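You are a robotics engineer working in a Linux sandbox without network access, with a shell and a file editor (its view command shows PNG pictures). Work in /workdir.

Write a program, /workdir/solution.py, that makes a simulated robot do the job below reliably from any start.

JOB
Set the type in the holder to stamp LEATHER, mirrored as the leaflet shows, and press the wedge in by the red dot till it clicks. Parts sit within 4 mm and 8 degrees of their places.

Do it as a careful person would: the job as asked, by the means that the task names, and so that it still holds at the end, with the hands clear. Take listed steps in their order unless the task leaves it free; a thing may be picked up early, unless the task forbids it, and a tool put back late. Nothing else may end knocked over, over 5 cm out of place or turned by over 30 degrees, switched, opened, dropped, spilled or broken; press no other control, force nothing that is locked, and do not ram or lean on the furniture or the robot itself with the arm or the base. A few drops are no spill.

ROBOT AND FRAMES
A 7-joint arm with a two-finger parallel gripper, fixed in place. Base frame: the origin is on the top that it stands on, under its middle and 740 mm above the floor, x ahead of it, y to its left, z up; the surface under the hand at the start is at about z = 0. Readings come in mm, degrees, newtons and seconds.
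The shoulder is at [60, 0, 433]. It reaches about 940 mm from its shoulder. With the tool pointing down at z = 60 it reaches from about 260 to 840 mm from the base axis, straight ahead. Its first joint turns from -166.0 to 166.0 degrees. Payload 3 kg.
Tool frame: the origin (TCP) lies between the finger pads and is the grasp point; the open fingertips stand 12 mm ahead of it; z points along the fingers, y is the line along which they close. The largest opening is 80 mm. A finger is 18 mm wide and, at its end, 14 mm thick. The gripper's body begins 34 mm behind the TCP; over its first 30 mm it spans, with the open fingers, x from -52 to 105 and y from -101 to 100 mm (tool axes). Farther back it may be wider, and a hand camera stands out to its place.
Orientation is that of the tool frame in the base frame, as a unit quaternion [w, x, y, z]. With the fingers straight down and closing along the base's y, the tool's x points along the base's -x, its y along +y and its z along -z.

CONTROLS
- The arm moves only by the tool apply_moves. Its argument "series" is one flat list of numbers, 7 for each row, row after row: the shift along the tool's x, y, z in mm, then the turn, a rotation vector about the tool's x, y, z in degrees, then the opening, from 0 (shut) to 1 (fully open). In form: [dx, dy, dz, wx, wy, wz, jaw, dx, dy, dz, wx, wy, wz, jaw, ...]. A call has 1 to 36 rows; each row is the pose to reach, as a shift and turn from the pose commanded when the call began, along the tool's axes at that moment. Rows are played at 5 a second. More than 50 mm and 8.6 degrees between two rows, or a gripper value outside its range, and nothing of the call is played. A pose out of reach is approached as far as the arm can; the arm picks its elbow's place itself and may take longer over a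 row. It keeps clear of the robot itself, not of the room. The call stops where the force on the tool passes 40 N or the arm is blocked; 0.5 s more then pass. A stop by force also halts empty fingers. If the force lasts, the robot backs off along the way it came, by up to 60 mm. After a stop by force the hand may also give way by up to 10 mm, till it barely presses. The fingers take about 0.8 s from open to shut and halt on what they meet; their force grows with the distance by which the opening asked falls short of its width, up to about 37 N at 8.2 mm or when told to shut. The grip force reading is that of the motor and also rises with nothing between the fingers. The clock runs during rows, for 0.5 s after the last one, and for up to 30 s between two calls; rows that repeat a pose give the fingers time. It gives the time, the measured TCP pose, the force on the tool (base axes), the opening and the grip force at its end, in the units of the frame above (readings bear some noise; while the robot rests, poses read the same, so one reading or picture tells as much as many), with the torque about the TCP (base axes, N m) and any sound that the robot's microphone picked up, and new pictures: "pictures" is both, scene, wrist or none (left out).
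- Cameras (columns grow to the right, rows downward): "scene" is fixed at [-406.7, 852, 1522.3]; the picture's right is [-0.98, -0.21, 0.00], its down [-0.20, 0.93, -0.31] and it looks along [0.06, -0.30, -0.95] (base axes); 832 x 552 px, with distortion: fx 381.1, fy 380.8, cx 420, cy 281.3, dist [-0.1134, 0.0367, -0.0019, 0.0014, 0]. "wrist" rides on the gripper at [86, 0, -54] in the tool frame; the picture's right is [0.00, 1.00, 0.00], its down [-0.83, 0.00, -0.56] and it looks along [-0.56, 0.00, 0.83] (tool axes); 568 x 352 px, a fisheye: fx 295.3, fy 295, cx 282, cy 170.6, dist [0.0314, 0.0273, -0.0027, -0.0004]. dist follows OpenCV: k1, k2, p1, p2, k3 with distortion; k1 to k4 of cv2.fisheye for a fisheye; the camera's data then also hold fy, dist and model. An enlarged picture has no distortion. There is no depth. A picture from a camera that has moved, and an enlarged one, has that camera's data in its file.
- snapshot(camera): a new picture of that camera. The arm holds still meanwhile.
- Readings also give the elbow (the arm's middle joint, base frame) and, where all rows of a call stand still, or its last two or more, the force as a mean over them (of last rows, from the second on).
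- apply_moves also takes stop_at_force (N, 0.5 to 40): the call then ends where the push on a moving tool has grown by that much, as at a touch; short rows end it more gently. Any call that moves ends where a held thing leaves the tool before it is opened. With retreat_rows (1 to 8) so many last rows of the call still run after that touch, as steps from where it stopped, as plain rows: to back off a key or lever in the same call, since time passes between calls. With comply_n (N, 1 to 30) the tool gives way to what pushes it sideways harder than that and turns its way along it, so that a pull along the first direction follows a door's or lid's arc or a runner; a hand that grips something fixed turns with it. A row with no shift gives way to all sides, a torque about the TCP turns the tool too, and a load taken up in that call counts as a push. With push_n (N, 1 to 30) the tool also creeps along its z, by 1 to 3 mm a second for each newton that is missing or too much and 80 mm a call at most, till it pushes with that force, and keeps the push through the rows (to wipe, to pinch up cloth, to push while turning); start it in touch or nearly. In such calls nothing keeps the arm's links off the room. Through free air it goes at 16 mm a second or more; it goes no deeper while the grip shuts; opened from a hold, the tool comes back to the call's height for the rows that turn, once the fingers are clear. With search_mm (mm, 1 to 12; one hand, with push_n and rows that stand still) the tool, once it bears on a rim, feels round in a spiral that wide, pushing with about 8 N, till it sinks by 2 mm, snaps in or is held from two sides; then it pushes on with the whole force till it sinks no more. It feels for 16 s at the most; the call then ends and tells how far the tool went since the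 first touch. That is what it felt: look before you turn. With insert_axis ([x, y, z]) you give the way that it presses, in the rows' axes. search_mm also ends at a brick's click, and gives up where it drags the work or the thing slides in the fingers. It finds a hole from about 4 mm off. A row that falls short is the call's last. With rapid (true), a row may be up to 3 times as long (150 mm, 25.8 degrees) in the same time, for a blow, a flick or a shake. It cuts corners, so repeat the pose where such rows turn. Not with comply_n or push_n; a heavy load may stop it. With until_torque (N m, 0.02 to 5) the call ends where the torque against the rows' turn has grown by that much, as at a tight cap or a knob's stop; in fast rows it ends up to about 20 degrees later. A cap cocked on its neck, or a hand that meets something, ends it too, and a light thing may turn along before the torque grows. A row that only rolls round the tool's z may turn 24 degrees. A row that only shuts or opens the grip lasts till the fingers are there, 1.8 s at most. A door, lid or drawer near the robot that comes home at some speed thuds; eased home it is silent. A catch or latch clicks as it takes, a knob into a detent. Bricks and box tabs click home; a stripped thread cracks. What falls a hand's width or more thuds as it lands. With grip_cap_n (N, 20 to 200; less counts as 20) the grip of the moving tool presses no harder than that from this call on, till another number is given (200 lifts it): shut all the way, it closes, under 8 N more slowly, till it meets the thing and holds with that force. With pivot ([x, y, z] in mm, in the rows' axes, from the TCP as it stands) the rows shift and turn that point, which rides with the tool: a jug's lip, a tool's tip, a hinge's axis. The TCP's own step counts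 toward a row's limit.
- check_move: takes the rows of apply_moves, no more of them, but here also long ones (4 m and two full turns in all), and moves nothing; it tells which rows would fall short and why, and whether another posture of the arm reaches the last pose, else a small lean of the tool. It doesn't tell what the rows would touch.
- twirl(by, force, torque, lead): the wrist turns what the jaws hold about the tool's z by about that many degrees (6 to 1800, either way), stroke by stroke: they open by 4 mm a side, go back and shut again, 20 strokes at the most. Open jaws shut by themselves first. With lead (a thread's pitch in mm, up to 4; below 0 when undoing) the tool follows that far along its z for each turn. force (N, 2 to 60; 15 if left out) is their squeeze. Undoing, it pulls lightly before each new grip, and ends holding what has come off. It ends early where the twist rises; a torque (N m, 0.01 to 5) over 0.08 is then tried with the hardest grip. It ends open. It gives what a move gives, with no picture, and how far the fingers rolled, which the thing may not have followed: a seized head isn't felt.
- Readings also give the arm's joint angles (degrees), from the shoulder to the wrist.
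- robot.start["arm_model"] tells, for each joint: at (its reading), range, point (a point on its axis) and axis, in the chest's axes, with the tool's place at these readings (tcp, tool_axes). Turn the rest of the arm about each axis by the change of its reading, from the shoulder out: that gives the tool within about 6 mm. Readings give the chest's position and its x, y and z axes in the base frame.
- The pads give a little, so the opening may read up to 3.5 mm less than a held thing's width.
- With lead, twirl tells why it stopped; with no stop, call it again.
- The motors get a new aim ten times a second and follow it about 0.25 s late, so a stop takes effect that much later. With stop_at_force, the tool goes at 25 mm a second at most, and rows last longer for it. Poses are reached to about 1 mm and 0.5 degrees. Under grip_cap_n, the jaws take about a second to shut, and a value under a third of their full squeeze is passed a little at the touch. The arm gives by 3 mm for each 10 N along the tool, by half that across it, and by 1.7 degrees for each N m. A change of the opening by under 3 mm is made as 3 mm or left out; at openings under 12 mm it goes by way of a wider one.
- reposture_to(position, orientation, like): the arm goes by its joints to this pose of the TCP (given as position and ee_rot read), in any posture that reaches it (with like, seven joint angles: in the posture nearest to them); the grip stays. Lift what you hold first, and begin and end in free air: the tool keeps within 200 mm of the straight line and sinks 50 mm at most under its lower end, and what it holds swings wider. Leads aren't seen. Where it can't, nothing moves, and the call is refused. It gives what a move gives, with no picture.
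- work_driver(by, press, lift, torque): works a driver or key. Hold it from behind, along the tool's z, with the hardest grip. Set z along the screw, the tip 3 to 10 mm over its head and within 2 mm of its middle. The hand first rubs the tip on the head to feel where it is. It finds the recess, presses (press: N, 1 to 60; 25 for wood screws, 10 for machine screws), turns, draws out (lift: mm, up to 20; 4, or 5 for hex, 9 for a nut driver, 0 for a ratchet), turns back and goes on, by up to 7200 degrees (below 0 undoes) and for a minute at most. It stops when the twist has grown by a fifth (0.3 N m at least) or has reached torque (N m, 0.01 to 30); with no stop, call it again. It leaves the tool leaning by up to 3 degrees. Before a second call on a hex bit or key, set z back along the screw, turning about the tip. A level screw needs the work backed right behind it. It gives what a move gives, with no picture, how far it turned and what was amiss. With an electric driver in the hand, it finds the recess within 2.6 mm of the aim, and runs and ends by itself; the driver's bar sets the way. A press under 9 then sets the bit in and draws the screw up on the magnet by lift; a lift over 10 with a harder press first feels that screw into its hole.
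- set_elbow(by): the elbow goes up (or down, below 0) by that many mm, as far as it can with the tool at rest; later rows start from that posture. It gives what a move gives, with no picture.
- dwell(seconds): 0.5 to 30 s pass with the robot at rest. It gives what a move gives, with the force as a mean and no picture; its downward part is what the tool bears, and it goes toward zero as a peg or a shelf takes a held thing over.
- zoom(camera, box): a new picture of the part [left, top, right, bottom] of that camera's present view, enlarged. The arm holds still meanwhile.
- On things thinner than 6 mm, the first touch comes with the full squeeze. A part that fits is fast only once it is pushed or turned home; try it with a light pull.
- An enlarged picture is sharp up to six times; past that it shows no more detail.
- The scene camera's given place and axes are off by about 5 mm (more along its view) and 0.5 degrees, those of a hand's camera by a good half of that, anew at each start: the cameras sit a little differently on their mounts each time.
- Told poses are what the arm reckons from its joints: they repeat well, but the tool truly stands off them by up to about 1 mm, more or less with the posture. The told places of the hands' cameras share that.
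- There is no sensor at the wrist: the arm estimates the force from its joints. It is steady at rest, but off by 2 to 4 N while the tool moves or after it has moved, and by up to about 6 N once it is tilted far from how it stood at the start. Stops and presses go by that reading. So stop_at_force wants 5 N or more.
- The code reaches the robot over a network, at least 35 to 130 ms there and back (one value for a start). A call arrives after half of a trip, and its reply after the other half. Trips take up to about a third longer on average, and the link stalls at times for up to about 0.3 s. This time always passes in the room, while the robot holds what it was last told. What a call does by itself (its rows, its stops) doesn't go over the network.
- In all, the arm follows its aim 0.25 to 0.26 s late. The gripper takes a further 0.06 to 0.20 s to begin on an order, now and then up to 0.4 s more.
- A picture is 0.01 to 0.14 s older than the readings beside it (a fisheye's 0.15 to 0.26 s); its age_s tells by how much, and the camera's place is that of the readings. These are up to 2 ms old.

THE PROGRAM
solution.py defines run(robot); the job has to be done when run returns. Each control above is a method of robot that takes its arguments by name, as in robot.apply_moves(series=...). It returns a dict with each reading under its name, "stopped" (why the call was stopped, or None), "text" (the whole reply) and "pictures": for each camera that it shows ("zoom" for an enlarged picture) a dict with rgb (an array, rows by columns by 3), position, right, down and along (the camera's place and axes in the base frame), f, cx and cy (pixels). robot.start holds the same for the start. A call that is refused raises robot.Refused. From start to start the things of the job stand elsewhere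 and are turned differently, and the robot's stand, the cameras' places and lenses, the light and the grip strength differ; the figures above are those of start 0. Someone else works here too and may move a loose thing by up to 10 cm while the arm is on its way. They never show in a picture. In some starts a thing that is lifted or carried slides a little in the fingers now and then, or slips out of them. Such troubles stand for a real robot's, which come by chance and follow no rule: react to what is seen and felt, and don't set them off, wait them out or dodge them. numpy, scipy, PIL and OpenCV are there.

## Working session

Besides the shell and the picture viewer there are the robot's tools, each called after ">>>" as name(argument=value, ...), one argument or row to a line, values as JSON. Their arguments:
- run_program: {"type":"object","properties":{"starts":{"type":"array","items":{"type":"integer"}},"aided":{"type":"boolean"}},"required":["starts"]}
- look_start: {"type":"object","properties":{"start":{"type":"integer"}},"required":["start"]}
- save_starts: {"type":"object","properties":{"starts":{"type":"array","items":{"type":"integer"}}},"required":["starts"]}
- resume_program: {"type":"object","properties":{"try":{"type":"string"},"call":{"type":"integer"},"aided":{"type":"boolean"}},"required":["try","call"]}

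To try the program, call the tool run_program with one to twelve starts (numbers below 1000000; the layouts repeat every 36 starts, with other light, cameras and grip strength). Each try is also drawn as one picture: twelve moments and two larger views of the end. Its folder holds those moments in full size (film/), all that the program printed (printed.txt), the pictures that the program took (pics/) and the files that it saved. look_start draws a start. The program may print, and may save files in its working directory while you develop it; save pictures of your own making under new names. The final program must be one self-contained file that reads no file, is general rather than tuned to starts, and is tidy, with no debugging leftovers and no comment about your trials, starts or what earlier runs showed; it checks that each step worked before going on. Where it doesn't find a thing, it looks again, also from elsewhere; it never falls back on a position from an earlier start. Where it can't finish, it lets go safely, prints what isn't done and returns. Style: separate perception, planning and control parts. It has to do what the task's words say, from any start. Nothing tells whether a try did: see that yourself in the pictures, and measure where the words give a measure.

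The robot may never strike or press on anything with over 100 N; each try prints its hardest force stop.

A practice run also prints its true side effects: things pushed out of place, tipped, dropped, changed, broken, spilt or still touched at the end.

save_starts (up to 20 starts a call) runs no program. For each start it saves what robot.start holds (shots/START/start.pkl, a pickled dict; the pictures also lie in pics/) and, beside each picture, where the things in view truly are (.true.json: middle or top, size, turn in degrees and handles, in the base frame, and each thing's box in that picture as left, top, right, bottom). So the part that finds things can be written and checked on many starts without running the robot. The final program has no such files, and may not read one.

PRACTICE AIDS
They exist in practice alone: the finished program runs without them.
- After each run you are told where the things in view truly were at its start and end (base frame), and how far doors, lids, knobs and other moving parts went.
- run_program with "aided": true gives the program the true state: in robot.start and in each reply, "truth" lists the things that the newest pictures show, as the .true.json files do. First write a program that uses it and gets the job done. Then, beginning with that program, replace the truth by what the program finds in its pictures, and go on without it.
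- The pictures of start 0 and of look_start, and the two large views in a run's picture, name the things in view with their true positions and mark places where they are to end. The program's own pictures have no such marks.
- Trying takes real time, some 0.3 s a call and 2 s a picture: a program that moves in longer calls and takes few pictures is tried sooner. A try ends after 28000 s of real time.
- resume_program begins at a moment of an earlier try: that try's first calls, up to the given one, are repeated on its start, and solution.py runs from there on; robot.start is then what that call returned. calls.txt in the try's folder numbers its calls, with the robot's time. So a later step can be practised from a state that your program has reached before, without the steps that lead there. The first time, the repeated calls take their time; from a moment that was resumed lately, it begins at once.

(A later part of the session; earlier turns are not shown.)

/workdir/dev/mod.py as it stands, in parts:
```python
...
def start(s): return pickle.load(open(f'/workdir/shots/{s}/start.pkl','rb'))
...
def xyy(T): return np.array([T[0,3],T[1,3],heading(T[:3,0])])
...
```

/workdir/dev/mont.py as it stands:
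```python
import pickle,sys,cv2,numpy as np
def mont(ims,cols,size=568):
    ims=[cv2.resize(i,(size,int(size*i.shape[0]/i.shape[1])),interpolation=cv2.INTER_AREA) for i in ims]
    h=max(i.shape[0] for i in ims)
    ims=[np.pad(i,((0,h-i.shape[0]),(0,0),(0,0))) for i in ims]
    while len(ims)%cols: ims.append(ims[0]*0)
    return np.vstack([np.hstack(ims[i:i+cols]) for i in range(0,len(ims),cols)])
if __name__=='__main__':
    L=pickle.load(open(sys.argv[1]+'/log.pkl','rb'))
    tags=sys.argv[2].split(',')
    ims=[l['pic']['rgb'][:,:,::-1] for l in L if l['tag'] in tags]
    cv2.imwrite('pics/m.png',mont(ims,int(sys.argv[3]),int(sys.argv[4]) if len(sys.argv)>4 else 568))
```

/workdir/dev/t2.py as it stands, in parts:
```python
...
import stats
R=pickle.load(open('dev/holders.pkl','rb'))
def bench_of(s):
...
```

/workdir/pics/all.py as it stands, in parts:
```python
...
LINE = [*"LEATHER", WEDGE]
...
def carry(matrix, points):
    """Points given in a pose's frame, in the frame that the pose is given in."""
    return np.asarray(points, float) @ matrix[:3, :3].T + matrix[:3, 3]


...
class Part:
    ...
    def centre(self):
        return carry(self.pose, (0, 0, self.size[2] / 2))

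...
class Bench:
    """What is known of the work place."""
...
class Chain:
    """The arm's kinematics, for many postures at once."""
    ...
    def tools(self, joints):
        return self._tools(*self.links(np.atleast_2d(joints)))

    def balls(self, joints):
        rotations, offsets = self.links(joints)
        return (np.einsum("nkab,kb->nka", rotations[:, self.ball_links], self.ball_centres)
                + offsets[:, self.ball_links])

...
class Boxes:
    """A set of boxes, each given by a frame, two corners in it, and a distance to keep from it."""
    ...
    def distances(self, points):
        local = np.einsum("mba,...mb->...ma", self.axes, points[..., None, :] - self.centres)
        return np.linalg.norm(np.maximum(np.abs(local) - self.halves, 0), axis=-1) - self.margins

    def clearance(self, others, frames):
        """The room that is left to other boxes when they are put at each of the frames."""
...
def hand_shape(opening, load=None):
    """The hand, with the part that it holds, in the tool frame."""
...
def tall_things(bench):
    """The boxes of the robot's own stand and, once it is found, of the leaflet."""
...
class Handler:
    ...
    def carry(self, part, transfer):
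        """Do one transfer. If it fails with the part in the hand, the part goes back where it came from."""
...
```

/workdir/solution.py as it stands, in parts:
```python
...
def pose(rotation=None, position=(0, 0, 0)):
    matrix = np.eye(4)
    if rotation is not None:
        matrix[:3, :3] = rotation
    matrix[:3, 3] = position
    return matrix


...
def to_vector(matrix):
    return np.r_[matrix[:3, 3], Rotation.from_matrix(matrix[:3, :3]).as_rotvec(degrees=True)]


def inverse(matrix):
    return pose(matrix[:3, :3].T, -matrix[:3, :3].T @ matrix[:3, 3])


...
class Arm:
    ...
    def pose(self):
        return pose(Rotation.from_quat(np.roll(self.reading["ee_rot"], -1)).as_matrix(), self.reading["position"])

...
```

```bash
cd /workdir; grep -v REFUSED runs/021_start0/printed.txt | cut -c1-200 | head -120
```

```text
    face -> NO VIEW
    calibrate -> holder [244.5  24.9] -90.2 leaflet [480.8  98.9] -96 mount [ 3.  -1.3 -3.3  0.  -0.2 -0.1] t=43
#31 t=43 look_over [215.7 315.    0. ]
    scan -> +L[279 298  12] yaw44 +R[129 344  12] yaw13 +unrea[  7 632  10]? +F[224 275  12] yaw-93 +T[235 170  12] yaw-124 +E[189 270  11] yaw-145
#40 t=47 look_over [214.5  25.    0. ]
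    scan -> +wedge[ 244 -265   10]? +P[ 295 -155   11] yaw-85 +A[ 296 -210   12] yaw-144 +K[ 224 -225   12] yaw-96
#47 t=54 look_over [ 213.3 -265.     0. ]
    scan -> +H[ 225 -362   12] yaw13 +E[ 365 -141   12] yaw171
#52 t=59 carry L[279 298  12] up[0 0 1] yaw44 LINE tilt -0->-0 cost 7.5 to [247.3 -25.1  49.5]
    check -> L[280 298  12] up[0 0 1] yaw44 moved [1.8 0.3 0. ]
     #67 t=82 _set_down [-270.7   32.4   22.2] F [0.4 0.2 1. ] w 17.0 stopped in row 8: the force on the tool chan []
Trying again: the robot refused a move: it found no way there; nothing moved.
#69 t=85 carry L[280 298  12] up[0 0 1] yaw44 LINE tilt -0->-0 cost 9.0 to [247.3 -25.1  49.5]
    scan -> +L[280 298  12] yaw44
    check -> L[279 297  12] up[0 0 1] yaw44 moved [-1.1 -0.8  0. ]
     #82 t=105 _set_down [-270.4   30.9   22.2] F [-0.9 -0.1  0.5] w 17.0 stopped in row 8: the force on the tool chan []
Trying again: the robot refused a move: it found no way there; nothing moved.
#84 t=108 carry F[224 275  12] up[0 0 1] yaw-93 table tilt 0->0 cost 1.2 to [320.4 234.6  16. ]
    scan -> +L[279 297  12] yaw44
    check -> F[225 275  12] up[0 0 1] yaw-93 moved [ 0.7 -0.2  0. ]
     #93 t=120 _pick [-249.6  -21.2   81. ] F [0.1 0.1 0.3] w 0.0 stopped in row 5: the held thing left the to []
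Trying again: the part slipped out of the fingers.
#93 t=120 look_over [224.4 274.6  81. ]
    scan -> +unrea[257 284  10]? -unrea
#97 t=125 examine unrea[257 284  10]?
    scan -> +unrea[257 284  10]? +L[337 291  11] yaw45 -unrea
    examine -> +F[260 288   6] up[1 0 0] yaw-26 -unrea
#106 t=134 carry L[279 297  12] up[0 0 1] yaw44 table tilt 0->0 cost 1.1 to [320.3 219.6  16. ]
Trying again: the L does not lie as it did.
#111 t=140 examine unrea[279 297  12]?
    scan -> -L
    examine -> +F[260 288   6] up[1 0 0] yaw-26 -F
#118 t=151 carry F[260 288   6] up[1 0 0] yaw-26 table tilt -35->55 cost 9.7 to [197.  321.1  20. ]
    check -> F[260 288   6] up[1 0 0] yaw-26 moved [0. 0. 0.]
     #131 t=171 _set_down [-259.1   22.5   18.5] F [-1.3  0.2  1.4] w 17.0 stopped in row 7: the force on the tool chan []
Trying again: the robot refused a move: it found no way there; nothing moved.
#134 t=175 examine unrea[260 288   6]?
    scan -> +unrea[260 286  10]?
    examine -> +F[261 288   6] up[1 0 0] yaw-27 -unrea
#142 t=185 carry F[261 288   6] up[1 0 0] yaw-27 table tilt -35->55 cost 9.7 to [197.8 325.2  20. ]
    check -> F[261 288   6] up[1 0 0] yaw-27 moved [0. 0. 0.]
     #155 t=210 _set_down [-300.1  -48.    22.1] F [-2.1 -0.4  0.4] w 17.0 stopped in row 7: the force on the tool chan []
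#157 t=213 carry L[337 291  11] up[0 0 1] yaw45 table tilt 0->0 cost 11.6 to [290.6 294.7  16. ]
    scan -> +F[186 325  12] yaw0
    check -> L[336 291  11] up[0 0 1] yaw45 moved [-1.3  0.1  0. ]
     #170 t=234 _set_down [-269.9   45.    15.9] F [-0.9 -0.4  0.3] w 11.9 stopped in row 7: the force on the tool chan []
#172 t=237 carry L[291 295  12] up[0 0 1] yaw60 LINE tilt -0->-0 cost 7.5 to [247.3 -25.1  49.5]
    scan -> +L[291 295  12] yaw60
    check -> L[292 295  12] up[0 0 1] yaw60 moved [1.2 0.5 0. ]
     #185 t=256 _set_down [-268.    44.8   22.5] F [-0.7  0.8  0.8] w 17.0 stopped in row 8: the force on the tool chan []
Trying again: the robot refused a move: it found no way there; nothing moved.
#187 t=258 carry L[292 295  12] up[0 0 1] yaw60 LINE tilt -0->-0 cost 9.2 to [247.3 -25.1  49.5]
    scan -> +L[292 295  12] yaw60
    check -> L[291 294  12] up[0 0 1] yaw60 moved [-0.7 -0.8  0. ]
     #201 t=280 _set_down [-267.2   44.1   22.4] F [ 0.   0.  -0.1] w 17.0 stopped in row 8: the force on the tool chan []
Trying again: the robot refused a move: it found no way there; nothing moved.
#203 t=283 carry L[291 294  12] up[0 0 1] yaw60 LINE tilt -0->-0 cost 7.5 to [247.3 -25.1  49.5]
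    scan -> +L[291 294  12] yaw60
    check -> L[292 296  12] up[0 0 1] yaw60 moved [0.9 2.  0. ]
     #216 t=304 _set_down [-269.3   44.8   22.5] F [-0.1 -1.   1.5] w 17.0 stopped in row 8: the force on the tool chan []
Trying again: the robot refused a move: it found no way there; nothing moved.
#218 t=307 carry L[292 296  12] up[0 0 1] yaw60 LINE tilt -0->-0 cost 9.2 to [247.3 -25.1  49.5]
    scan -> +L[292 296  12] yaw60
    check -> L[291 295  12] up[0 0 1] yaw60 moved [-1.3 -1.2  0. ]
     #232 t=328 _set_down [-267.7   43.5   24.8] F [-1.1 -0.8  1.6] w 17.0 stopped in row 6: the force on the tool chan []
Trying again: the robot refused a move: it found no way there; nothing moved.
#234 t=331 carry L[291 295  12] up[0 0 1] yaw60 LINE tilt -0->-0 cost 7.5 to [247.3 -25.1  49.5]
    scan -> +L[291 295  12] yaw60
    check -> L[291 296  12] up[0 0 1] yaw60 moved [0.4 1.1 0. ]
     #247 t=352 _set_down [-268.8   44.3   22.6] F [-0.8  1.7  0.9] w 17.0 stopped in row 7: the force on the tool chan []
Trying again: the robot refused a move: it found no way there; nothing moved.
#249 t=355 carry L[291 296  12] up[0 0 1] yaw60 LINE tilt -0->-0 cost 9.2 to [247.3 -25.1  49.5]
    scan -> +L[291 296  12] yaw60
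    check -> L[291 295  12] up[0 0 1] yaw60 moved [-0.7 -1.6  0. ]
     #263 t=376 _set_down [-267.7   43.5   22.6] F [ 0.4 -0.4 -0.1] w 17.0 stopped in row 7: the force on the tool chan []
Trying again: the robot refused a move: it found no way there; nothing moved.
#265 t=379 carry L[291 295  12] up[0 0 1] yaw60 LINE tilt -0->-0 cost 7.5 to [247.3 -25.1  49.5]
    scan -> +L[291 295  12] yaw60
    check -> L[291 297  12] up[0 0 1] yaw60 moved [0.7 1.9 0. ]
     #274 t=394 _pick [-269.    44.    82.2] F [-1.5  0.1  0.7] w 0.0 stopped in row 5: the held thing left the to []
Trying again: the part slipped out of the fingers.
#274 t=394 look_over [289.6 293.7  82.2]
    scan -> +L[290 296  12] yaw60
#278 t=397 carry L[290 296  12] up[0 0 1] yaw60 LINE tilt -0->-0 cost 7.5 to [247.3 -25.1  49.5]
    check -> L[291 297  12] up[0 0 1] yaw60 moved [1.7 0.5 0. ]
     #291 t=416 _set_down [-269.8   44.3   22.3] F [-0.6  0.8  0.8] w 17.0 stopped in row 8: the force on the tool chan []
Trying again: the robot refused a move: it found no way there; nothing moved.
#293 t=418 carry L[291 297  12] up[0 0 1] yaw60 LINE tilt -0->-0 cost 9.2 to [247.3 -25.1  49.5]
    scan -> +L[291 297  12] yaw60
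    check -> L[290 296  12] up[0 0 1] yaw60 moved [-1.2 -1.   0. ]
     #307 t=440 _set_down [-268.8   42.9   22.8] F [-1.2 -0.2 -0.4] w 17.0 stopped in row 7: the force on the tool chan []
Trying again: the robot refused a move: it found no way there; nothing moved.
#309 t=443 carry L[290 296  12] up[0 0 1] yaw60 LINE tilt -0->-0 cost 7.5 to [247.3 -25.1  49.5]
    scan -> +L[290 296  12] yaw60
    check -> L[291 297  12] up[0 0 1] yaw60 moved [0.4 1.3 0. ]
     #322 t=464 _set_down [-270.    43.6   22.5] F [-1.3 -0.1 -0.1] w 17.0 stopped in row 8: the force on the tool chan []
Trying again: the robot refused a move: it found no way there; nothing moved.
#324 t=466 carry L[291 297  12] up[0 0 1] yaw60 LINE tilt -0->-0 cost 9.2 to [247.3 -25.1  49.5]
    scan -> +L[291 297  12] yaw60
    check -> L[290 297  12] up[0 0 1] yaw60 moved [-0.8 -0.4  0. ]
     #333 t=481 _pick [-269.1   42.5   87.6] F [-1.8 -0.3 -0.6] w 0.0 stopped in row 5: the held thing left the to []
Trying again: the part slipped out of the fingers.
#333 t=481 look_over [288.1 293.8  87.6]
    scan -> +unrea[255 271  10]?
#337 t=487 examine unrea[255 271  10]?
    scan -> +unrea[255 271  10]? -unrea
    examine -> +L[256 273   6] up[1 0 0] yaw-149 -unrea
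#345 t=496 carry L[256 273   6] up[1 0 0] yaw-149 table tilt 0->0 cost 12.1 to [290.6 294.7  16. ]
    check -> L[256 273   6] up[1 0 0] yaw-149 moved [0. 0. 0.]
     #357 t=516 _set_down [-270.3   45.1   16.1] F [-1.3  1.5  1.1] w 22.4 stopped in row 8: the force on the tool chan []
#359 t=519 examine unrea[291 295   6]?
    scan -> +unrea[291 294  10]?
    examine -> +L[291 296   6] up[1 0 0] yaw-90 -unrea
#376 t=556 carry L[291 296   6] up[1 0 0] yaw-90 table tilt 49->-35 cost 7.5 to [288.4 282.1  20.4]
    check -> L[291 296   6] up[1 0 0] yaw-90 moved [0. 0. 0.]
     #391 t=581 _set_down [-264.3   46.3   19.4] F [-1.8  0.9  1.7] w 17.0 stopped in row 7: the force on the tool chan []
Trying again: the robot refused a move: it found no way there; nothing moved.
#394 t=585 examine unrea[291 296   6]?
    scan -> +unrea[291 294  10]?
    examine -> +L[292 296   6] up[1 0 0] yaw-90 -unrea
```

```bash
cd /workdir; grep -l "fall short" runs/*/printed.txt | head; for f in $(grep -l "fall short" runs/*/printed.txt | head -3); do echo == $f; grep -h "fall short" $f | cut -c1-420 | sort | uniq -c | sort -rn | head -8; done; cat dev/e7.py dev/e8.py | head -90
```

```text
runs/008_start1/printed.txt
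== runs/008_start1/printed.txt
      1 {'stopped': None, 'text': 'would fall short: row 1 (row 1: joint 1 at its end (1 is at the shoulder); short by 64.0 mm and 0.0 degrees; no clear posture reaches the last pose from here; it does with the tool turned by [0.0, -30.0, -1.0] degrees about the base axes)', 'would fall short': 'row 1 (row 1: joint 1 at its end (1 is at the shoulder); short by 64.0 mm and 0.0 degrees; no clear posture reaches the last pose f
      1 {'stopped': None, 'text': "would fall short: row 1 (row 1: the arm would meet the robot's body; short by 43.0 mm and 2.0 degrees; no clear posture reaches the last pose from here; it does with the tool turned by [-7.0, 13.0, 1.0] degrees about the base axes)", 'would fall short': "row 1 (row 1: the arm would meet the robot's body; short by 43.0 mm and 2.0 degrees; no clear posture reaches the last pose from here; it 
def run(robot):
    a=Arm(robot); ch=Chain(robot.start)
    def extra(r): return [l[:150] for l in r['text'].split('\n') if not l.startswith(('t:','position','ee_rot','ft_','moment','grip','joint','elbow','chest','truth','mean'))]
    def hop(T,rolls=(0,70,-70,130,-130)):
        Ts=np.array([T]*len(rolls))
        q,ok=ch.solve(Ts,ch.seeds(Ts,np.array(rolls))); q=q[ok][0]
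        q0=a.last['joint angles']; t0=a.last['t']
        r=a.rep(T[:3,3],T[:3,:3],like=[float(x) for x in q])
        a.p=np.array(r['position']); a.R=mat(r['ee_rot'])
        print('  hop',np.round(q-q0),round(r['t']-t0,1),r['gripper_width'],r['stopped'],extra(r))
        return r
    def can(T):
        Ts=np.array([T]); return ch.solve(Ts,ch.seeds(Ts,np.array([0])))[1][0]
    def go(T,**k): return a.go(T[:3,3],T[:3,:3],**k)
    tr=robot.start['truth']; tr=tr if isinstance(tr,list) else tr['things']
    seen=set()
    for t in tr:
        if 'letter' not in t['name'] or tuple(t['centre']) in seen: continue
        seen.add(tuple(t['centre']))
        n=t['name'].split()[1].upper(); w=WIDTHS[n]; P=flat_pose(*t['centre'][:2],t['yaw'])
        if not 260<np.hypot(t['centre'][0]-60,t['centre'][1])<650 or t['centre'][0]<270: continue
        Gs=[tool_pose((w/2-9.5,0,22.5),k) for k in (0,180)]
        G=[g for g in Gs if can(P@g)]
        if not G: continue
        G=G[0]
        hop(shift(z=70)@P@G); go(shift(z=70)@P@G,jaw=0.45)
        go(P@G); r=go(P@G,jaw=0,hold=4); print('grip',n,t['centre'],r['gripper_width'],r['grip_force'])
        r=go(shift(z=70)@P@G); print('  lift',r['gripper_width'],extra(r))
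        for k in range(2):
            if r['gripper_width']<10: break
            r=hop(tool_pose((420,-150,110),-20+40*k)); 
            if r['gripper_width']<10: break
            r=hop(shift(z=70)@P@G)
        if r['gripper_width']>10:
            go(shift(z=0.5)@P@G); go(shift(z=0.5)@P@G,jaw=0.45,hold=3); go(shift(z=70)@P@G)
        else:
            a.go(a.p,a.R,jaw=0.45,hold=3)
def run(robot):
    a=Arm(robot); ch=Chain(robot.start)
    def extra(r): return [l[:150] for l in r['text'].split('\n') if not l.startswith(('t:','position','ee_rot','ft_','moment','grip','joint','elbow','chest','truth','mean'))]
    def hop(T,rolls=(0,70,-70,130,-130)):
        Ts=np.array([T]*len(rolls))
        q,ok=ch.solve(Ts,ch.seeds(Ts,np.array(rolls))); q=q[ok][0]
        q0=a.last['joint angles']; t0=a.last['t']
        r=a.rep(T[:3,3],T[:3,:3],like=[float(x) for x in q])
        a.p=np.array(r['position']); a.R=mat(r['ee_rot'])
        print('  hop',np.round(q-q0),round(r['t']-t0,1),r['gripper_width'],r['stopped'],extra(r))
        if r['gripper_width']<25: rel()
        return r
    def rel():
        r=robot.snapshot(camera='wrist'); tr=r['truth']; tr=tr if isinstance(tr,list) else tr['things']
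        T=pose(mat(a.last['ee_rot']),a.last['position'])
        t=min(tr,key=lambda t:np.linalg.norm(np.array(t['centre'])-T[:3,3]))
        print('      in hand',t['name'],carry(inverse(T),t['centre']).round(1),round(wrap(t['yaw']-heading(-T[:3,0]))),t['tilt'])
    def can(T):
        Ts=np.array([T]); return ch.solve(Ts,ch.seeds(Ts,np.array([0])))[1][0]
    def go(T,**k): return a.go(T[:3,3],T[:3,:3],**k)
    tr=robot.start['truth']; tr=tr if isinstance(tr,list) else tr['things']
    seen=set()
    for t in tr:
        if 'letter' not in t['name'] or tuple(t['centre']) in seen: continue
        seen.add(tuple(t['centre']))
        n=t['name'].split()[1].upper(); w=WIDTHS[n]; P=flat_pose(*t['centre'][:2],t['yaw'])
        if not 200<np.hypot(t['centre'][0]-60,t['centre'][1])<650 or t['centre'][0]<270: continue
        Gs=[tool_pose((0,0,15.5),k) for k in (0,180)]
        G=[g for g in Gs if can(P@g)]
        if not G: continue
        G=G[0]
        hop(shift(z=70)@P@G); go(shift(z=70)@P@G,jaw=0.45)
        go(P@G); r=go(P@G,jaw=0,hold=4); print('grip',n,t['centre'],r['gripper_width'],r['grip_force'])
        r=go(shift(z=70)@P@G); print('  lift',r['gripper_width'],extra(r)); rel()
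        for k in range(2):
            if r['gripper_width']<10: break
            r=hop(tool_pose((420,-150,110),-20+40*k)); 
            if r['gripper_width']<10: break
            r=hop(shift(z=70)@P@G)
        if r['gripper_width']>10:
            go(shift(z=16)@P@G); go(P@G,step=2,stop_at_force=5); a.go(a.p,a.R,jaw=0.45,hold=3); go(shift(z=70)@P@G)
        else:
            a.go(a.p,a.R,jaw=0.45,hold=3)
```

```bash
cd /workdir; cat > dev/t9.py <<'E'
from t2 import *
for s in range(36):
    b=bench_of(s); st=start(s); sh=np.array(st['chest position'])[:2]+(60,0)
    H=b.holder
    r=[np.linalg.norm(carry(H,(x,0,0))[:2]-sh) for x in (53,-52)]
    rp=sorted(int(np.linalg.norm(p.centre[:2]-sh)) for p in b.loose if p.name in LINE)
    print(s,xyy(H).round(),'line r',np.round(r),'parts r',rp[0],rp[-1],len(rp),'leaf',xyy(b.leaflet).round(), st['chest position'])
E
cd dev; sed -i "s#open('dev/holders.pkl'#open('/workdir/dev/holders.pkl'#" t2.py; python3 t9.py
```

```text
Traceback (most recent call last):
  File "/workdir/dev/t9.py", line 1, in <module>
    from t2 import *
  File "/workdir/dev/t2.py", line 2, in <module>
    import stats
  File "/workdir/dev/stats.py", line 3, in <module>
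    R=pickle.load(open('dev/holders.pkl','rb'))
                  ~~~~^^^^^^^^^^^^^^^^^^^^^^^^
FileNotFoundError: [Errno 2] No such file or directory: 'dev/holders.pkl'
```

```bash
cd /workdir; python3 dev/t9.py; python3 dev/t2.py 0
```

```text
0 [246.  24. -90.] line r [188. 201.] parts r 244 397 8 leaf [385. 110. -95.] [-0.0, -0.1, 432.8]
1 [438. -91. -45.] line r [435. 346.] parts r 231 774 8 leaf [575.  45. -45.] [-0.1, -0.1, 433.0]
2 [ 420. -204.    0.] line r [461. 369.] parts r 209 607 8 leaf [396. -25.   3.] [-0.0, -0.1, 432.9]
3 [488. 236.  -0.] line r [536. 444.] parts r 367 796 8 leaf [488. 430.  -0.] [0.0, -0.1, 432.9]
4 [464. 252.   0.] line r [522. 433.] parts r 359 681 8 leaf [569. 432. -11.] [-0.1, -0.0, 433.0]
5 [480. 248.   0.] line r [534. 444.] parts r 247 814 8 leaf [435. 376.  -3.] [-0.1, -0.1, 433.2]
6 [ 504. -160.  -45.] line r [520. 425.] parts r 296 723 8 leaf [ 716. -133.  -38.] [0.1, -0.1, 433.0]
7 [ 512. -168.  -45.] line r [531. 435.] parts r 212 784 8 leaf [614.   0. -47.] [0.0, -0.1, 433.1]
8 [ 508. -164.  -45.] line r [526. 430.] parts r 228 764 8 leaf [583.   3. -31.] [0.1, 0.0, 433.2]
9 [ 448. -152.  -45.] line r [466. 370.] parts r 302 820 8 leaf [585. -15. -45.] [-0.1, -0.2, 432.9]
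10 [428. 212.   0.] line r [471. 381.] parts r 292 743 8 leaf [465. 350.  10.] [-0.0, -0.1, 433.0]
11 [ 476. -156.    0.] line r [494. 396.] parts r 221 708 8 leaf [510. -18.  16.] [-0.0, 0.0, 433.0]
12 [ 496. -172.  -45.] line r [518. 421.] parts r 223 832 8 leaf [633. -35. -45.] [-0.0, -0.1, 432.9]
13 [ 260. -380.  -45.] line r [480. 380.] parts r 214 821 8 leaf [ 321. -200.  -50.] [-0.1, 0.1, 433.0]
14 [ 504. -168.  -45.] line r [523. 428.] parts r 189 754 8 leaf [691. -64. -51.] [0.1, -0.0, 433.1]
15 [ 484. -144.    0.] line r [498. 399.] parts r 230 823 8 leaf [484.  50.   0.] [0.1, 0.0, 432.8]
16 [328. 192.   0.] line r [374. 289.] parts r 173 723 8 leaf [315. 365.   6.] [0.1, 0.3, 432.9]
17 [ 512. -164.  -45.] line r [529. 434.] parts r 254 820 8 leaf [660.  -9. -41.] [0.1, 0.1, 432.9]
18 [ 240. -476.  -90.] line r [559. 461.] parts r 230 827 8 leaf [ 434. -476.  -90.] [-0.1, -0.1, 433.0]
19 [ 248. -428.  -90.] line r [516. 420.] parts r 285 795 7 leaf [ 442. -428.  -90.] [0.1, 0.0, 433.0]
20 [ 480. -140.    0.] line r [493. 394.] parts r 228 723 8 leaf [589. -13.   2.] [-0.0, 0.1, 433.3]
21 [ 308. -368.  -45.] line r [496. 393.] parts r 196 732 8 leaf [ 397. -184.  -44.] [-0.1, 0.1, 433.1]
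22 [ 500. -168.  -45.] line r [520. 424.] parts r 232 823 8 leaf [637. -31. -45.] [-0.0, 0.1, 432.8]
23 [444. -96. -45.] line r [442. 352.] parts r 238 763 8 leaf [612. -45. -44.] [0.0, -0.1, 433.1]
24 [ 192. -372.  -90.] line r [445. 346.] parts r 230 728 8 leaf [ 410. -432.  -91.] [-0.0, 0.1, 433.0]
25 [252. -60. -90.] line r [223. 192.] parts r 191 486 8 leaf [446. -60. -90.] [-0.0, -0.1, 432.8]
26 [364. -20. -45.] line r [346. 268.] parts r 142 698 8 leaf [501. 117. -45.] [-0.0, -0.0, 433.0]
27 [152. 476.  90.] line r [537. 434.] parts r 271 718 8 leaf [-51. 516.  87.] [-0.1, 0.0, 432.9]
28 [ 472. -160.    0.] line r [492. 394.] parts r 225 784 8 leaf [472.  34.   0.] [-0.1, 0.2, 433.0]
29 [ 504. -160.  -45.] line r [520. 426.] parts r 222 775 8 leaf [726. -71. -43.] [-0.1, -0.0, 433.0]
30 [ 240. -480.  -90.] line r [563. 464.] parts r 193 760 8 leaf [ 458. -479.  -91.] [0.0, 0.0, 433.0]
31 [476. -44.   0.] line r [471. 367.] parts r 211 834 7 leaf [551. 112.   2.] [0.0, -0.0, 432.8]
32 [164. 468.  90.] line r [531. 429.] parts r 210 820 8 leaf [ 25. 503.  89.] [-0.0, 0.0, 433.0]
33 [ 504. -176.  -45.] line r [527. 430.] parts r 205 785 8 leaf [641. -39. -45.] [0.1, 0.1, 432.9]
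34 [492. 244.   0.] line r [543. 452.] parts r 228 817 8 leaf [531. 401.  -2.] [-0.1, -0.0, 432.9]
35 [ 508. -172.  -45.] line r [529. 433.] parts r 206 753 8 leaf [645. -35. -45.] [-0.1, -0.1, 432.9]
L [ 54.  26.  -0. 157.  -0.  -2.  10.] [  5.  26.   8. 161. 119.  -2. -17.] [-0.14 -0.   -0.99] [248.82 -26.5   49.49]
E [  64.   24.    0.  167.    0.  -11. -151.] [  7.  26.   8. 161. 119.  -2. -14.] [-0.14 -0.   -0.99] [248.82 -14.    49.49]
A [-41.  24.  -0. 165.   0.  -9. 103.] [ 10.  26.   9. 161. 119.  -2. -10.] [-0.14 -0.   -0.99] [248.82  -0.5   49.49]
T [   1.   32.   39.  170.   40.  -15. -148.] [  51.   27.    0.  148.    0.   15. -179.] [-0.11 -0.13 -0.98] [290.8  293.5   16.71]
T [ 52.  26.  -0. 155.  -0.  -1. -88.] [ -32.   37.   47.  170.   72.  -26. -148.] [-0.14  0.   -0.99] [248.82  16.    49.49]
H [-65.  27.  -0. 151.  -0.   1. -78.] [ -27.   36.   46.  170.   71.  -25. -143.] [-0.14  0.   -0.99] [248.82  30.5   49.49]
E [-51.  27.  20. 159.  11.  -1.  56.] [ 51.  27.   0. 148.   0.  15.   1.] [-0.11 -0.13 -0.98] [290.8  293.5   16.56]
E [ 52.  26.  -0. 155.  -0.  -1. -88.] [ -22.   35.   45.  170.   70.  -23. -138.] [-0.14  0.   -0.99] [248.82  46.    49.49]
R [  79.   25.   -0.  159.    0.   -4. -114.] [ -16.   33.   44.  170.   69.  -20. -133.] [-0.14  0.   -0.99] [248.82  59.5   49.49]
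wedge [-122.   39.   43.  155.   36.   12. -149.] [-35.  49. -13. 112. -14.  71. -18.] [-0.77  0.28 -0.57] [ 240.67 -340.09   20.  ]
wedge [-63.  26.  -0. 155.  -0.  -1. -43.] [ -10.   31.   41.  170.   67.  -18. -127.] [-0.14  0.   -0.99] [248.82  74.5   49.49]
0 L:I(-0|0.0,5.7 v1) E:I(-0|0.5,5.7) A:I(-0|0.1,5.7 v1 v1) T:s(-10|3.2,11.7)I(-0|0.0,7.0 v1) H:I(-0|0.0,7.0 v1 v2) E:s(10|1.7,11.6 v1 v2)I(-0|0.0,6.9 v1) R:I(-0|0.0,6.9 v1 v1) w:s(-35|3.2,1.5 v1 v2)I(-0|0.0,6.9 v1 v2) 4.8 1.0
```

```bash
cd /workdir; grep -h -i "refus" runs/*/printed.txt runs/*/calls.txt | sed 's/\[.*//; s/^ *#[0-9]*//' | cut -c1-160 | sort | uniq -c | sort -rn | head; head -c 1500 runs/021_start0/calls.txt; cat > dev/t10.py <<'E'
from mod import *
import re
ch=Chain(start(0))
L=[l for l in open('/workdir/runs/021_start0/printed.txt') if 'REFUSED' in l]+[l for l in open('/workdir/runs/021_start2/printed.txt') if 'REFUSED' in l]
seen=set()
B=Boxes(tall_things(Bench()))
def rooms(q):
    q=np.atleast_2d(q)
    d=B.distances(ch.balls(q))-ch.ball_radii[:,None]
    return d[:,:,0], B.clearance(hand_shape(20),ch.tools(q))
for l in L:
    a=[np.array(x.split(),float) for x in re.findall(r'\[([^\]]*)\]',l)]
    if tuple(a[1]) in seen: continue
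    seen.add(tuple(a[1]))
    T=ch.tools(a[1])[0]; path=np.linspace(a[0],a[1],30); P=ch.tools(path)[:,:3,3]
    d,h=rooms(path)
    print(a[1],T[:3,3].round(),'z',T[:3,2],'cam',T[:3,0],'\n    end',d[-1].round().astype(int),'hand',h[-1].round(),'path min',d.min().round(),h.min().round(),'stray',np.linalg.norm(P-np.linspace(P[0],P[-1],30),axis=1).max().round(),'sink',(min(P[0,2],P[-1,2])-P[:,2].min()).round())
E
python3 dev/t10.py
```

```text
     55  REFUSED reposture_to it found no way there; nothing moved 
     48 Trying again: the robot refused a move: it found no way there; nothing moved.
1 1.8 s zoom
2 1.9 s zoom
3 2.1 s zoom
4 3.9 s zoom
5 5.0 s apply_moves
6 7.1 s reposture_to
7 8.2 s dwell
8 8.3 s snapshot
9 10.0 s zoom
10 13.3 s reposture_to
11 15.6 s reposture_to
12 16.7 s dwell
13 16.8 s zoom
14 20.8 s reposture_to
15 21.8 s dwell
16 21.9 s zoom
17 25.3 s reposture_to
18 27.5 s reposture_to
19 29.6 s reposture_to
20 30.7 s dwell
21 30.8 s zoom
22 35.6 s reposture_to
23 36.7 s dwell
24 36.8 s zoom
25 42.3 s reposture_to
26 43.4 s dwell
27 43.5 s zoom
28 45.9 s reposture_to
29 47.0 s dwell
30 47.1 s snapshot
31 47.3 s zoom
32 47.5 s zoom
33 47.8 s zoom
34 48.0 s zoom
35 48.3 s zoom
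36 48.6 s zoom
37 53.0 s reposture_to
38 54.1 s dwell
39 54.2 s snapshot
40 54.4 s zoom
41 54.6 s zoom
42 54.9 s zoom
43 58.2 s reposture_to
44 59.3 s dwell
45 59.4 s snapshot
46 59.5 s zoom
47 59.8 s zoom
48 61.6 s apply_moves
49 64.0 s reposture_to
50 66.4 s reposture_to
51 67.4 s reposture_to
52 68.5 s dwell
53 68.5 s snapshot
54 68.7 s zoom
55 69.6 s apply_moves
56 72.8 s apply_moves
57 74.0 s apply_moves
58 75.5 s apply_moves
59 76.6 s reposture_to
60 79.6 s apply_moves
61 81.7 s apply_moves
62 82.9 s apply_moves
63 84.7 s apply_moves
64 85.7 s apply_moves
65 90.7 s reposture_to
66 91.8 s dwell
67 91.8 s snapshot
68 92.0 s zoom
69 92.8 s apply_moves
70 96.0 s apply_moves
71 97.4 s apply_moves
72 99.0 s apply_moves
73 100.0 s reposture_to
74 103.0 s apply_moves
75 105.2 s apply_moves
76 106.4 s apply_moves
77 108.2 s apply_moves
78 109.8 s apply_moves
79 111.7 s reposture_t[ 39.7  14.7  -3.5 166.2 132.4   1.2 -14. ] [242.  51. 125.] z [-0. -0. -1.] cam [-0.14  0.99 -0.  ] 
    end [ 91  11 151 151 118 149 177 178 179 106 134 162  63  63  80  69] hand 12.0 path min 9.0 12.0 stray 50.0 sink 0.0
[ -20.3  -63.7   27.8  169.7   20.1   86.7 -202. ] [252.  26. 375.] z [-0.26 -0.04 -0.97] cam [ 0.96  0.13 -0.26] 
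    end [119  40 160 167  86 132 107 106 115  77  93 113 125 161 104 108] hand 25.0 path min 9.0 25.0 stray 75.0 sink 0.0
[ 59.8 -58.7 -60.9 169.9 -37.1  87.8  36. ] [235.  28. 289.] z [-0.49 -0.08 -0.87] cam [-0.85 -0.14  0.5 ] 
    end [115  36 170 159  97 140  43  39  51  96  75  59 142 173 121 122] hand 25.0 path min 13.0 25.0 stray 62.0 sink 0.0
[-26.   23.   36.6 164.7 110.4 -13.  -10.5] [247. -25. 117.] z [-0.14  0.   -0.99] cam [ 0.  1. -0.] 
    end [ 93  14 156 152 126 156 193 197 201 110 142 174  88  97  95  87] hand 18.0 path min 14.0 18.0 stray 95.0 sink 0.0
[ 30.9  38.  -47.5 170.  -71.7 -26.8 -33.8] [247. -25.  87.] z [-0.14  0.   -0.99] cam [-0. -1.  0.] 
    end [101  21 158 165 118 154  24  39  58  64  29  -5  88  96  71  87] hand 18.0 path min -5.0 18.0 stray 70.0 sink 21.0
[ -0.3  27.   35.6 152.1  39.9  47.6  18.6] [206. 262. 136.] z [-0.77  0.28 -0.57] cam [-0.54  0.2   0.82] 
    end [ 95  15 158 154 166 183 243 236 231 187 212 239 229 259 212 214] hand 25.0 path min 15.0 25.0 stray 3.0 sink 0.0
[  45.1   26.1   -0.5  153.1  143.8   34.5 -179. ] [284. 257.  77.] z [ 0.1   0.57 -0.82] cam [-0.14 -0.81 -0.57] 
    end [ 95  15 157 157 165 183 230 229 229 171 193 217 131 107 143 160] hand 24.0 path min 15.0 24.0 stray 3.0 sink 0.0
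[  5.3  26.4   7.3 160.7 119.5  -1.8 -17.1] [248. -25.  88.] z [-0.14  0.   -0.99] cam [ 0.  1. -0.] 
    end [ 95  15 157 156 143 169 204 210 216 119 150 181  88  97 100  87] hand 19.0 path min 9.0 19.0 stray 80.0 sink 0.0
[  -8.6    9.6  -92.   165.  -147.5  -18.    80.6] [  65. -191.  194.] z [-0. -0. -1.] cam [-0.84  0.54  0.  ] 
    end [ 90  10 145 148 111 143  98  86  86 132 116 105  65  65  95  71] hand 7.0 path min 10.0 7.0 stray 28.0 sink 0.0
```

```bash
cd /workdir; cat > dev/x1.py <<'E'

np.set_printoptions(suppress=True,precision=1,linewidth=200)
def run(robot):
    ch=Chain(robot.start); S={'r':robot.start}
    def J(): return np.array(S['r']['joint angles'])
    def rep(q,like=True):
        T=ch.tools(q)[0]
        try:
            t=S['r']['t']
            r=robot.reposture_to(position=T[:3,3].tolist(),orientation=np.roll(Rotation.from_matrix(T[:3,:3]).as_quat(),1).tolist(),**(dict(like=list(map(float,q))) if like else {}))
            S['r']=r; print('   ok',q,'dev',J()-q,'dt %.1f'%(r['t']-t),r['stopped']); return True
        except robot.Refused as e:
            print('   NO',q,str(e)[:80]); return False
    def chk(q):
        T=ch.tools(q)[0]; r=S['r']; P=pose(Rotation.from_quat(np.roll(r['ee_rot'],-1)).as_matrix(),r['position'])
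        print('      check',robot.check_move(series=[*map(float,to_vector(inverse(P)@T)),0.3])['text'][:330])
    robot.apply_moves(series=[0,0,0,0,0,0,0.3]*4)
    safe=np.array([30,-5,0,140,0,50,-45.])
    cases=[([5.2,34.7,30.8,146.5,32.6,24.7,-151.7],[-0.3,27.,35.6,152.1,39.9,47.6,18.6]),
      ([24.6,25.,7.9,156.2,124.1,46.7,-3.5],[45.1,26.1,-0.5,153.1,143.8,34.5,-179.]),
      ([22.2,-9.5,-0.5,160.6,68.2,42.5,-4.1],[39.7,14.7,-3.5,166.2,132.4,1.2,-14.]),
      ([52.8,25.9,0.1,156.4,-3.1,-2.2,11.9],[-26.,23.,36.6,164.7,110.4,-13.,-10.5]),
      ([80.1,6.6,-21.6,168.3,24.1,5.8,113.6],[5.3,26.4,7.3,160.7,119.5,-1.8,-17.1]),
      ([67.3,6.2,-15.,165.8,-12.9,12.3,-35.],[30.9,38.,-47.5,170.,-71.7,-26.8,-33.8]),
      ([62.,-21.2,1.9,162.8,0.7,53.6,-0.4],[59.8,-58.7,-60.9,169.9,-37.1,87.8,36.])]
    for a,b in cases:
        a,b=np.array(a),np.array(b); print('CASE')
        rep(safe); rep(a)
        if rep(b): continue
        chk(b)
        for f in (0.25,0.5,0.7,0.85,0.95,1):
            if not rep(a+f*(b-a)): chk(a+f*(b-a))
E
cat src/*.py dev/x1.py > solution.py
```

```text
(no output)
```

>>> run_program(
  starts=[0],
)

```text
start 0: the program ran to its end; ended at 82 s after 65 calls; force stops 0; side effects: none; picture: runs/022_start0/film.png
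truly, at the start (base frame, mm): letter l type middle [279.0, 298.0, 12.0], turned 44.0 degrees; letter e type middle [190.0, 269.0, 12.0], turned -145.0 degrees; letter a type middle [296.0, -210.0, 12.0], turned -144.0 degrees; letter t type middle [236.0, 170.0, 12.0], turned -124.0 degrees; letter h type middle [225.0, -362.0, 12.0], turned -167.0 degrees; letter e type middle [364.0, -142.0, 12.0], turned 171.0 degrees; letter r type middle [130.0, 343.0, 12.0], turned 13.0 degrees; locking wedge middle [246.0, -265.0, 8.0], turned 30.0 degrees; letter p type middle [295.0, -155.0, 12.0], turned -85.0 degrees; stamp leaflet middle [481.0, 102.0, 133.0], turned -95.0 degrees; letter k type middle [225.0, -225.0, 12.0], turned -96.0 degrees
truly, at the end (base frame, mm): letter l type middle [279.0, 298.0, 12.0], turned 44.0 degrees; letter e type middle [190.0, 269.0, 12.0], turned -145.0 degrees; letter a type middle [296.0, -210.0, 12.0], turned -144.0 degrees; letter t type middle [236.0, 170.0, 12.0], turned -124.0 degrees; letter h type middle [225.0, -362.0, 12.0], turned -167.0 degrees; letter e type middle [364.0, -142.0, 12.0], turned 171.0 degrees; letter r type middle [130.0, 343.0, 12.0], turned 13.0 degrees; locking wedge middle [246.0, -265.0, 8.0], turned 30.0 degrees; letter p type middle [295.0, -155.0, 12.0], turned -85.0 degrees; stamp leaflet middle [514.0, 108.0, 133.0], turned -94.0 degrees; letter f type middle [225.0, 275.0, 12.0], turned -93.0 degrees; letter k type middle [225.0, -225.0, 12.0], turned -96.0 degrees
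 posture reaches the last pose from here; it does with the tool turned by [0.0, 15.0, 0.0] degrees about the base axes)
CASE
   ok [ 30.  -5.   0. 140.   0.  50. -45.] dev [-7.5  0.1  7.5 -0.2  1.   0.3 -0.7] dt 3.7 None
   ok [ 67.3   6.2 -15.  165.8 -12.9  12.3 -35. ] dev [-1.4  0.   1.1  0.  -1.7 -0.2  1.4] dt 1.8 None
   NO [ 30.9  38.  -47.5 170.  -71.7 -26.8 -33.8] it found no way there; nothing moved
      check would fall short: row 1 (row 1: the arm would meet the robot's body; short by 85.0 mm and 4.0 degrees; no clear posture reaches the last pose from here; it does with the tool turned by [-10.0, 11.0, 2.0] degrees about the base axes)
   ok [ 58.2  14.2 -23.1 166.9 -27.6   2.5 -34.7] dev [-1.1  0.2  0.7 -0.1 -1.  -0.2  0.3] dt 1.4 None
   ok [ 49.1  22.1 -31.2 167.9 -42.3  -7.2 -34.4] dev [ 0.2 -0.1  1.6  1.1  8.3 -1.1 -6.8] dt 1.1 None
   ok [ 41.8  28.5 -37.8 168.7 -54.1 -15.1 -34.2] dev [-0.3 -0.2  0.9  0.8  3.7 -0.4 -3.1] dt 1.2 None
   NO [ 36.4  33.2 -42.6 169.4 -62.9 -20.9 -34. ] it found no way there; nothing moved
      check every row is in reach
   NO [ 32.7  36.4 -45.9 169.8 -68.8 -24.8 -33.9] it found no way there; nothing moved
      check every row is in reach
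   NO [ 30.9  38.  -47.5 170.  -71.7 -26.8 -33.8] it found no way there; nothing moved
      check would fall short: row 1 (row 1: the arm would meet the robot's body; short by 10.0 mm and 1.0 degrees; no clear posture reaches the last pose from here; it does with the tool turned by [-10.0, 11.0, 1.0] degrees about the base axes)
CASE
   ok [ 30.  -5.   0. 140.   0.  50. -45.] dev [-1.5 -0.1  1.5  0.1  0.1 -0.1 -0.2] dt 2.8 None
   ok [ 62.  -21.2   1.9 162.8   0.7  53.6  -0.4] dev [-1.5 -0.1  1.7  0.1  0.8  0.  -0.7] dt 1.9 None
   NO [ 59.8 -58.7 -60.9 169.9 -37.1  87.8  36. ] it found no way there; nothing moved
      check every row is in reach
   ok [ 61.5 -30.6 -13.8 164.6  -8.8  62.1   8.7] dev [-2.1 -0.   2.   0.3  1.1 -0.4 -0.9] dt 1.4 None
   ok [ 60.9 -40.  -29.5 166.4 -18.2  70.7  17.8] dev [-2.7  0.8  2.6  0.1  1.8 -0.6 -1.8] dt 1.2 None
   ok [ 60.5 -47.5 -42.1 167.8 -25.8  77.5  25.1] dev [ 0.2 -0.1 -0.3 -0.1 -0.2  0.2  0.1] dt 1.2 None
   ok [ 60.1 -53.1 -51.5 168.8 -31.4  82.7  30.5] dev [-3.   2.7  3.3  0.3  2.6 -1.9 -2.4] dt 0.9 None
   ok [ 59.9 -56.8 -57.8 169.5 -35.2  86.1  34.2] dev [-2.7  3.4  3.3  0.4  2.7 -2.3 -2.9] dt 1.0 None
   NO [ 59.8 -58.7 -60.9 169.9 -37.1  87.8  36. ] it found no way there; nothing moved
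      check every row is in reach
```

```bash
cd /workdir; head -62 runs/022_start0/printed.txt | cut -c1-330
```

```text
CASE
   ok [ 30.  -5.   0. 140.   0.  50. -45.] dev [ 0.7  0.1 -0.6  0.  -0.1  0.  -0.1] dt 3.9 None
   ok [   5.2   34.7   30.8  146.5   32.6   24.7 -151.7] dev [-1.1  0.4  0.7  0.1 -0.9 -0.3  0.5] dt 3.3 None
   ok [ -0.3  27.   35.6 152.1  39.9  47.6  18.6] dev [ 0.9 -0.1 -0.9 -0.1  0.6  0.2 -0.4] dt 4.8 None
CASE
   ok [ 30.  -5.   0. 140.   0.  50. -45.] dev [-1.5  0.   1.4  0.   0.3 -0.1 -0.4] dt 2.3 None
   ok [ 24.6  25.    7.9 156.2 124.1  46.7  -3.5] dev [-0.6  0.   0.6  0.   0.2 -0.3  0. ] dt 3.7 None
   ok [  45.1   26.1   -0.5  153.1  143.8   34.5 -179. ] dev [ 1.8  0.  -1.5  0.1 -0.2  0.4  1.1] dt 4.8 None
CASE
   ok [ 30.  -5.   0. 140.   0.  50. -45.] dev [-0.1  0.2  0.1 -0.1 -0.1  0.1  0. ] dt 4.2 None
   ok [ 22.2  -9.5  -0.5 160.6  68.2  42.5  -4.1] dev [ 0.7  0.  -0.8  0.1  0.2 -0.2 -0.3] dt 2.4 None
   NO [ 39.7  14.7  -3.5 166.2 132.4   1.2 -14. ] it found no way there; nothing moved
      check would fall short: row 1 (row 1: the arm would meet the robot's body; short by 24.0 mm and 6.0 degrees; no clear posture reaches the last pose from here; it does with the tool turned by [-2.0, 15.0, 0.0] degrees about the base axes)
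   ok [ 26.6  -3.5  -1.2 162.   84.2  32.2  -6.6] dev [-1.8  0.1  1.8  0.   0.5  0.1 -0.5] dt 1.4 None
   ok [ 31.    2.6  -2.  163.4 100.3  21.9  -9.1] dev [-4.6  0.2  4.4 -0.1  0.5  0.  -0.6] dt 1.1 None
   ok [ 34.5   7.4  -2.6 164.5 113.1  13.6 -11. ] dev [-0.4 -0.   0.2 -0.   0.7  0.1 -0.6] dt 1.1 None
   ok [ 37.1  11.1  -3.  165.4 122.8   7.4 -12.5] dev [-1.1 -0.1  0.8  0.  -0.1  0.  -0.4] dt 1.1 None
   NO [ 38.8  13.5  -3.3 165.9 129.2   3.3 -13.5] it found no way there; nothing moved
      check every row is in reach
   NO [ 39.7  14.7  -3.5 166.2 132.4   1.2 -14. ] it found no way there; nothing moved
      check would fall short: row 1 (row 1: the arm would meet the robot's body; short by 19.0 mm and 4.0 degrees; no clear posture reaches the last pose from here; it does with the tool turned by [-2.0, 15.0, 0.0] degrees about the base axes)
CASE
   ok [ 30.  -5.   0. 140.   0.  50. -45.] dev [ 0.9 -0.1 -0.9  0.2  0.  -0.3  0.3] dt 4.0 None
   ok [ 52.8  25.9   0.1 156.4  -3.1  -2.2  11.9] dev [ 0.6  0.1  0.6  0.   5.8 -0.1 -4.5] dt 2.1 None
   NO [-26.   23.   36.6 164.7 110.4 -13.  -10.5] it found no way there; nothing moved
      check would fall short: row 1 (row 1: the arm would meet the robot's body; short by 61.0 mm and 25.0 degrees; no clear posture reaches the last pose from here; it does with the tool turned by [0.0, 15.0, 0.0] degrees about the base axes)
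   ok [ 33.1  25.2   9.2 158.5  25.3  -4.9   6.3] dev [-1.2  0.1  0.5  0.1 -1.7 -0.3  1.1] dt 1.6 None
   ok [ 13.4  24.4  18.4 160.6  53.6  -7.6   0.7] dev [-1.  -0.3 -0.5  1.4 -8.4 -0.6  7. ] dt 1.5 None
   ok [ -2.4  23.9  25.6 162.2  76.3  -9.8  -3.8] dev [ 0.6 -0.5 -0.9  1.  -4.6  0.4  4.4] dt 1.4 None
   ok [-14.2  23.4  31.1 163.5  93.4 -11.4  -7.1] dev [-0.1 -0.1 -0.   0.2 -1.1  0.2  1. ] dt 1.3 None
   ok [-22.1  23.1  34.8 164.3 104.7 -12.5  -9.4] dev [ 0.6 -0.2 -0.5  0.3 -1.2  0.4  1.6] dt 1.0 None
   NO [-26.   23.   36.6 164.7 110.4 -13.  -10.5] it found no way there; nothing moved
      check would fall short: row 1 (row 1: the arm would meet the robot's body; short by 7.0 mm and 3.0 degrees; no clear posture reaches the last pose from here; it does with the tool turned by [0.0, 15.0, 0.0] degrees about the base axes)
CASE
   ok [ 30.  -5.   0. 140.   0.  50. -45.] dev [-2.5 -0.1  2.5  0.1  0.4 -0.1 -0.4] dt 3.5 None
   ok [ 80.1   6.6 -21.6 168.3  24.1   5.8 113.6] dev [-2.1 -0.2  1.6  0.2 -2.  -0.2  1.3] dt 4.5 None
   NO [  5.3  26.4   7.3 160.7 119.5  -1.8 -17.1] it found no way there; nothing moved
      check would fall short: row 1 (row 1: the arm would meet the robot's body; short by 86.0 mm and 4.0 degrees; no clear posture reaches the last pose from here; it does with the tool turned by [0.0, 15.0, 0.0] degrees about the base axes)
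   ok [ 61.4  11.5 -14.4 166.4  48.    3.9  80.9] dev [-0.8 -0.1  0.4  0.2 -1.5 -0.1  1. ] dt 1.7 None
   ok [ 42.7  16.5  -7.2 164.5  71.8   2.   48.2] dev [-1.8 -0.1  1.7  0.1 -0.5 -0.6  0.2] dt 1.5 None
   ok [ 27.7  20.5  -1.4 163.   90.9   0.5  22.1] dev [-0.1 -0.2 -0.   0.   0.   0.2 -0.1] dt 1.4 None
   ok [ 16.5  23.4   3.  161.8 105.2  -0.7   2.5] dev [ 0.1  0.1 -0.1 -0.   0.2 -0.   0.2] dt 1.3 None
   ok [  9.   25.4   5.9 161.1 114.7  -1.4 -10.6] dev [ 1.8 -0.1 -1.5  0.5 -2.1  0.9  2.6] dt 1.0 None
   NO [  5.3  26.4   7.3 160.7 119.5  -1.8 -17.1] it found no way there; nothing moved
      check would fall short: row 1 (row 1: the arm would meet the robot's body; short by 5.0 mm and 0.0 degrees; no clear posture reaches the last pose from here; it does with the tool turned by [0.0, 15.0, 0.0] degrees about the base axes)
CASE
   ok [ 30.  -5.   0. 140.   0.  50. -45.] dev [-7.5  0.1  7.5 -0.2  1.   0.3 -0.7] dt 3.7 None
   ok [ 67.3   6.2 -15.  165.8 -12.9  12.3 -35. ] dev [-1.4  0.   1.1  0.  -1.7 -0.2  1.4] dt 1.8 None
   NO [ 30.9  38.  -47.5 170.  -71.7 -26.8 -33.8] it found no way there; nothing moved
      check would fall short: row 1 (row 1: the arm would meet the robot's body; short by 85.0 mm and 4.0 degrees; no clear posture reaches the last pose from here; it does with the tool turned by [-10.0, 11.0, 2.0] degrees about the base axes)
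   ok [ 58.2  14.2 -23.1 166.9 -27.6   2.5 -34.7] dev [-1.1  0.2  0.7 -0.1 -1.  -0.2  0.3] dt 1.4 None
   ok [ 49.1  22.1 -31.2 167.9 -42.3  -7.2 -34.4] dev [ 0.2 -0.1  1.6  1.1  8.3 -1.1 -6.8] dt 1.1 None
   ok [ 41.8  28.5 -37.8 168.7 -54.1 -15.1 -34.2] dev [-0.3 -0.2  0.9  0.8  3.7 -0.4 -3.1] dt 1.2 None
   NO [ 36.4  33.2 -42.6 169.4 -62.9 -20.9 -34. ] it found no way there; nothing moved
      check every row is in reach
   NO [ 32.7  36.4 -45.9 169.8 -68.8 -24.8 -33.9] it found no way there; nothing moved
      check every row is in reach
   NO [ 30.9  38.  -47.5 170.  -71.7 -26.8 -33.8] it found no way there; nothing moved
      check would fall short: row 1 (row 1: the arm would meet the robot's body; short by 10.0 mm and 1.0 degrees; no clear posture reaches the last pose from here; it does with the tool turned by [-10.0, 11.0, 1.0] degrees about the base axes)
CASE
   ok [ 30.  -5.   0. 140.   0.  50. -45.] dev [-1.5 -0.1  1.5  0.1  0.1 -0.1 -0.2] dt 2.8 None
   ok [ 62.  -21.2   1.9 162.8   0.7  53.6  -0.4] dev [-1.5 -0.1  1.7  0.1  0.8  0.  -0.7] dt 1.9 None
```

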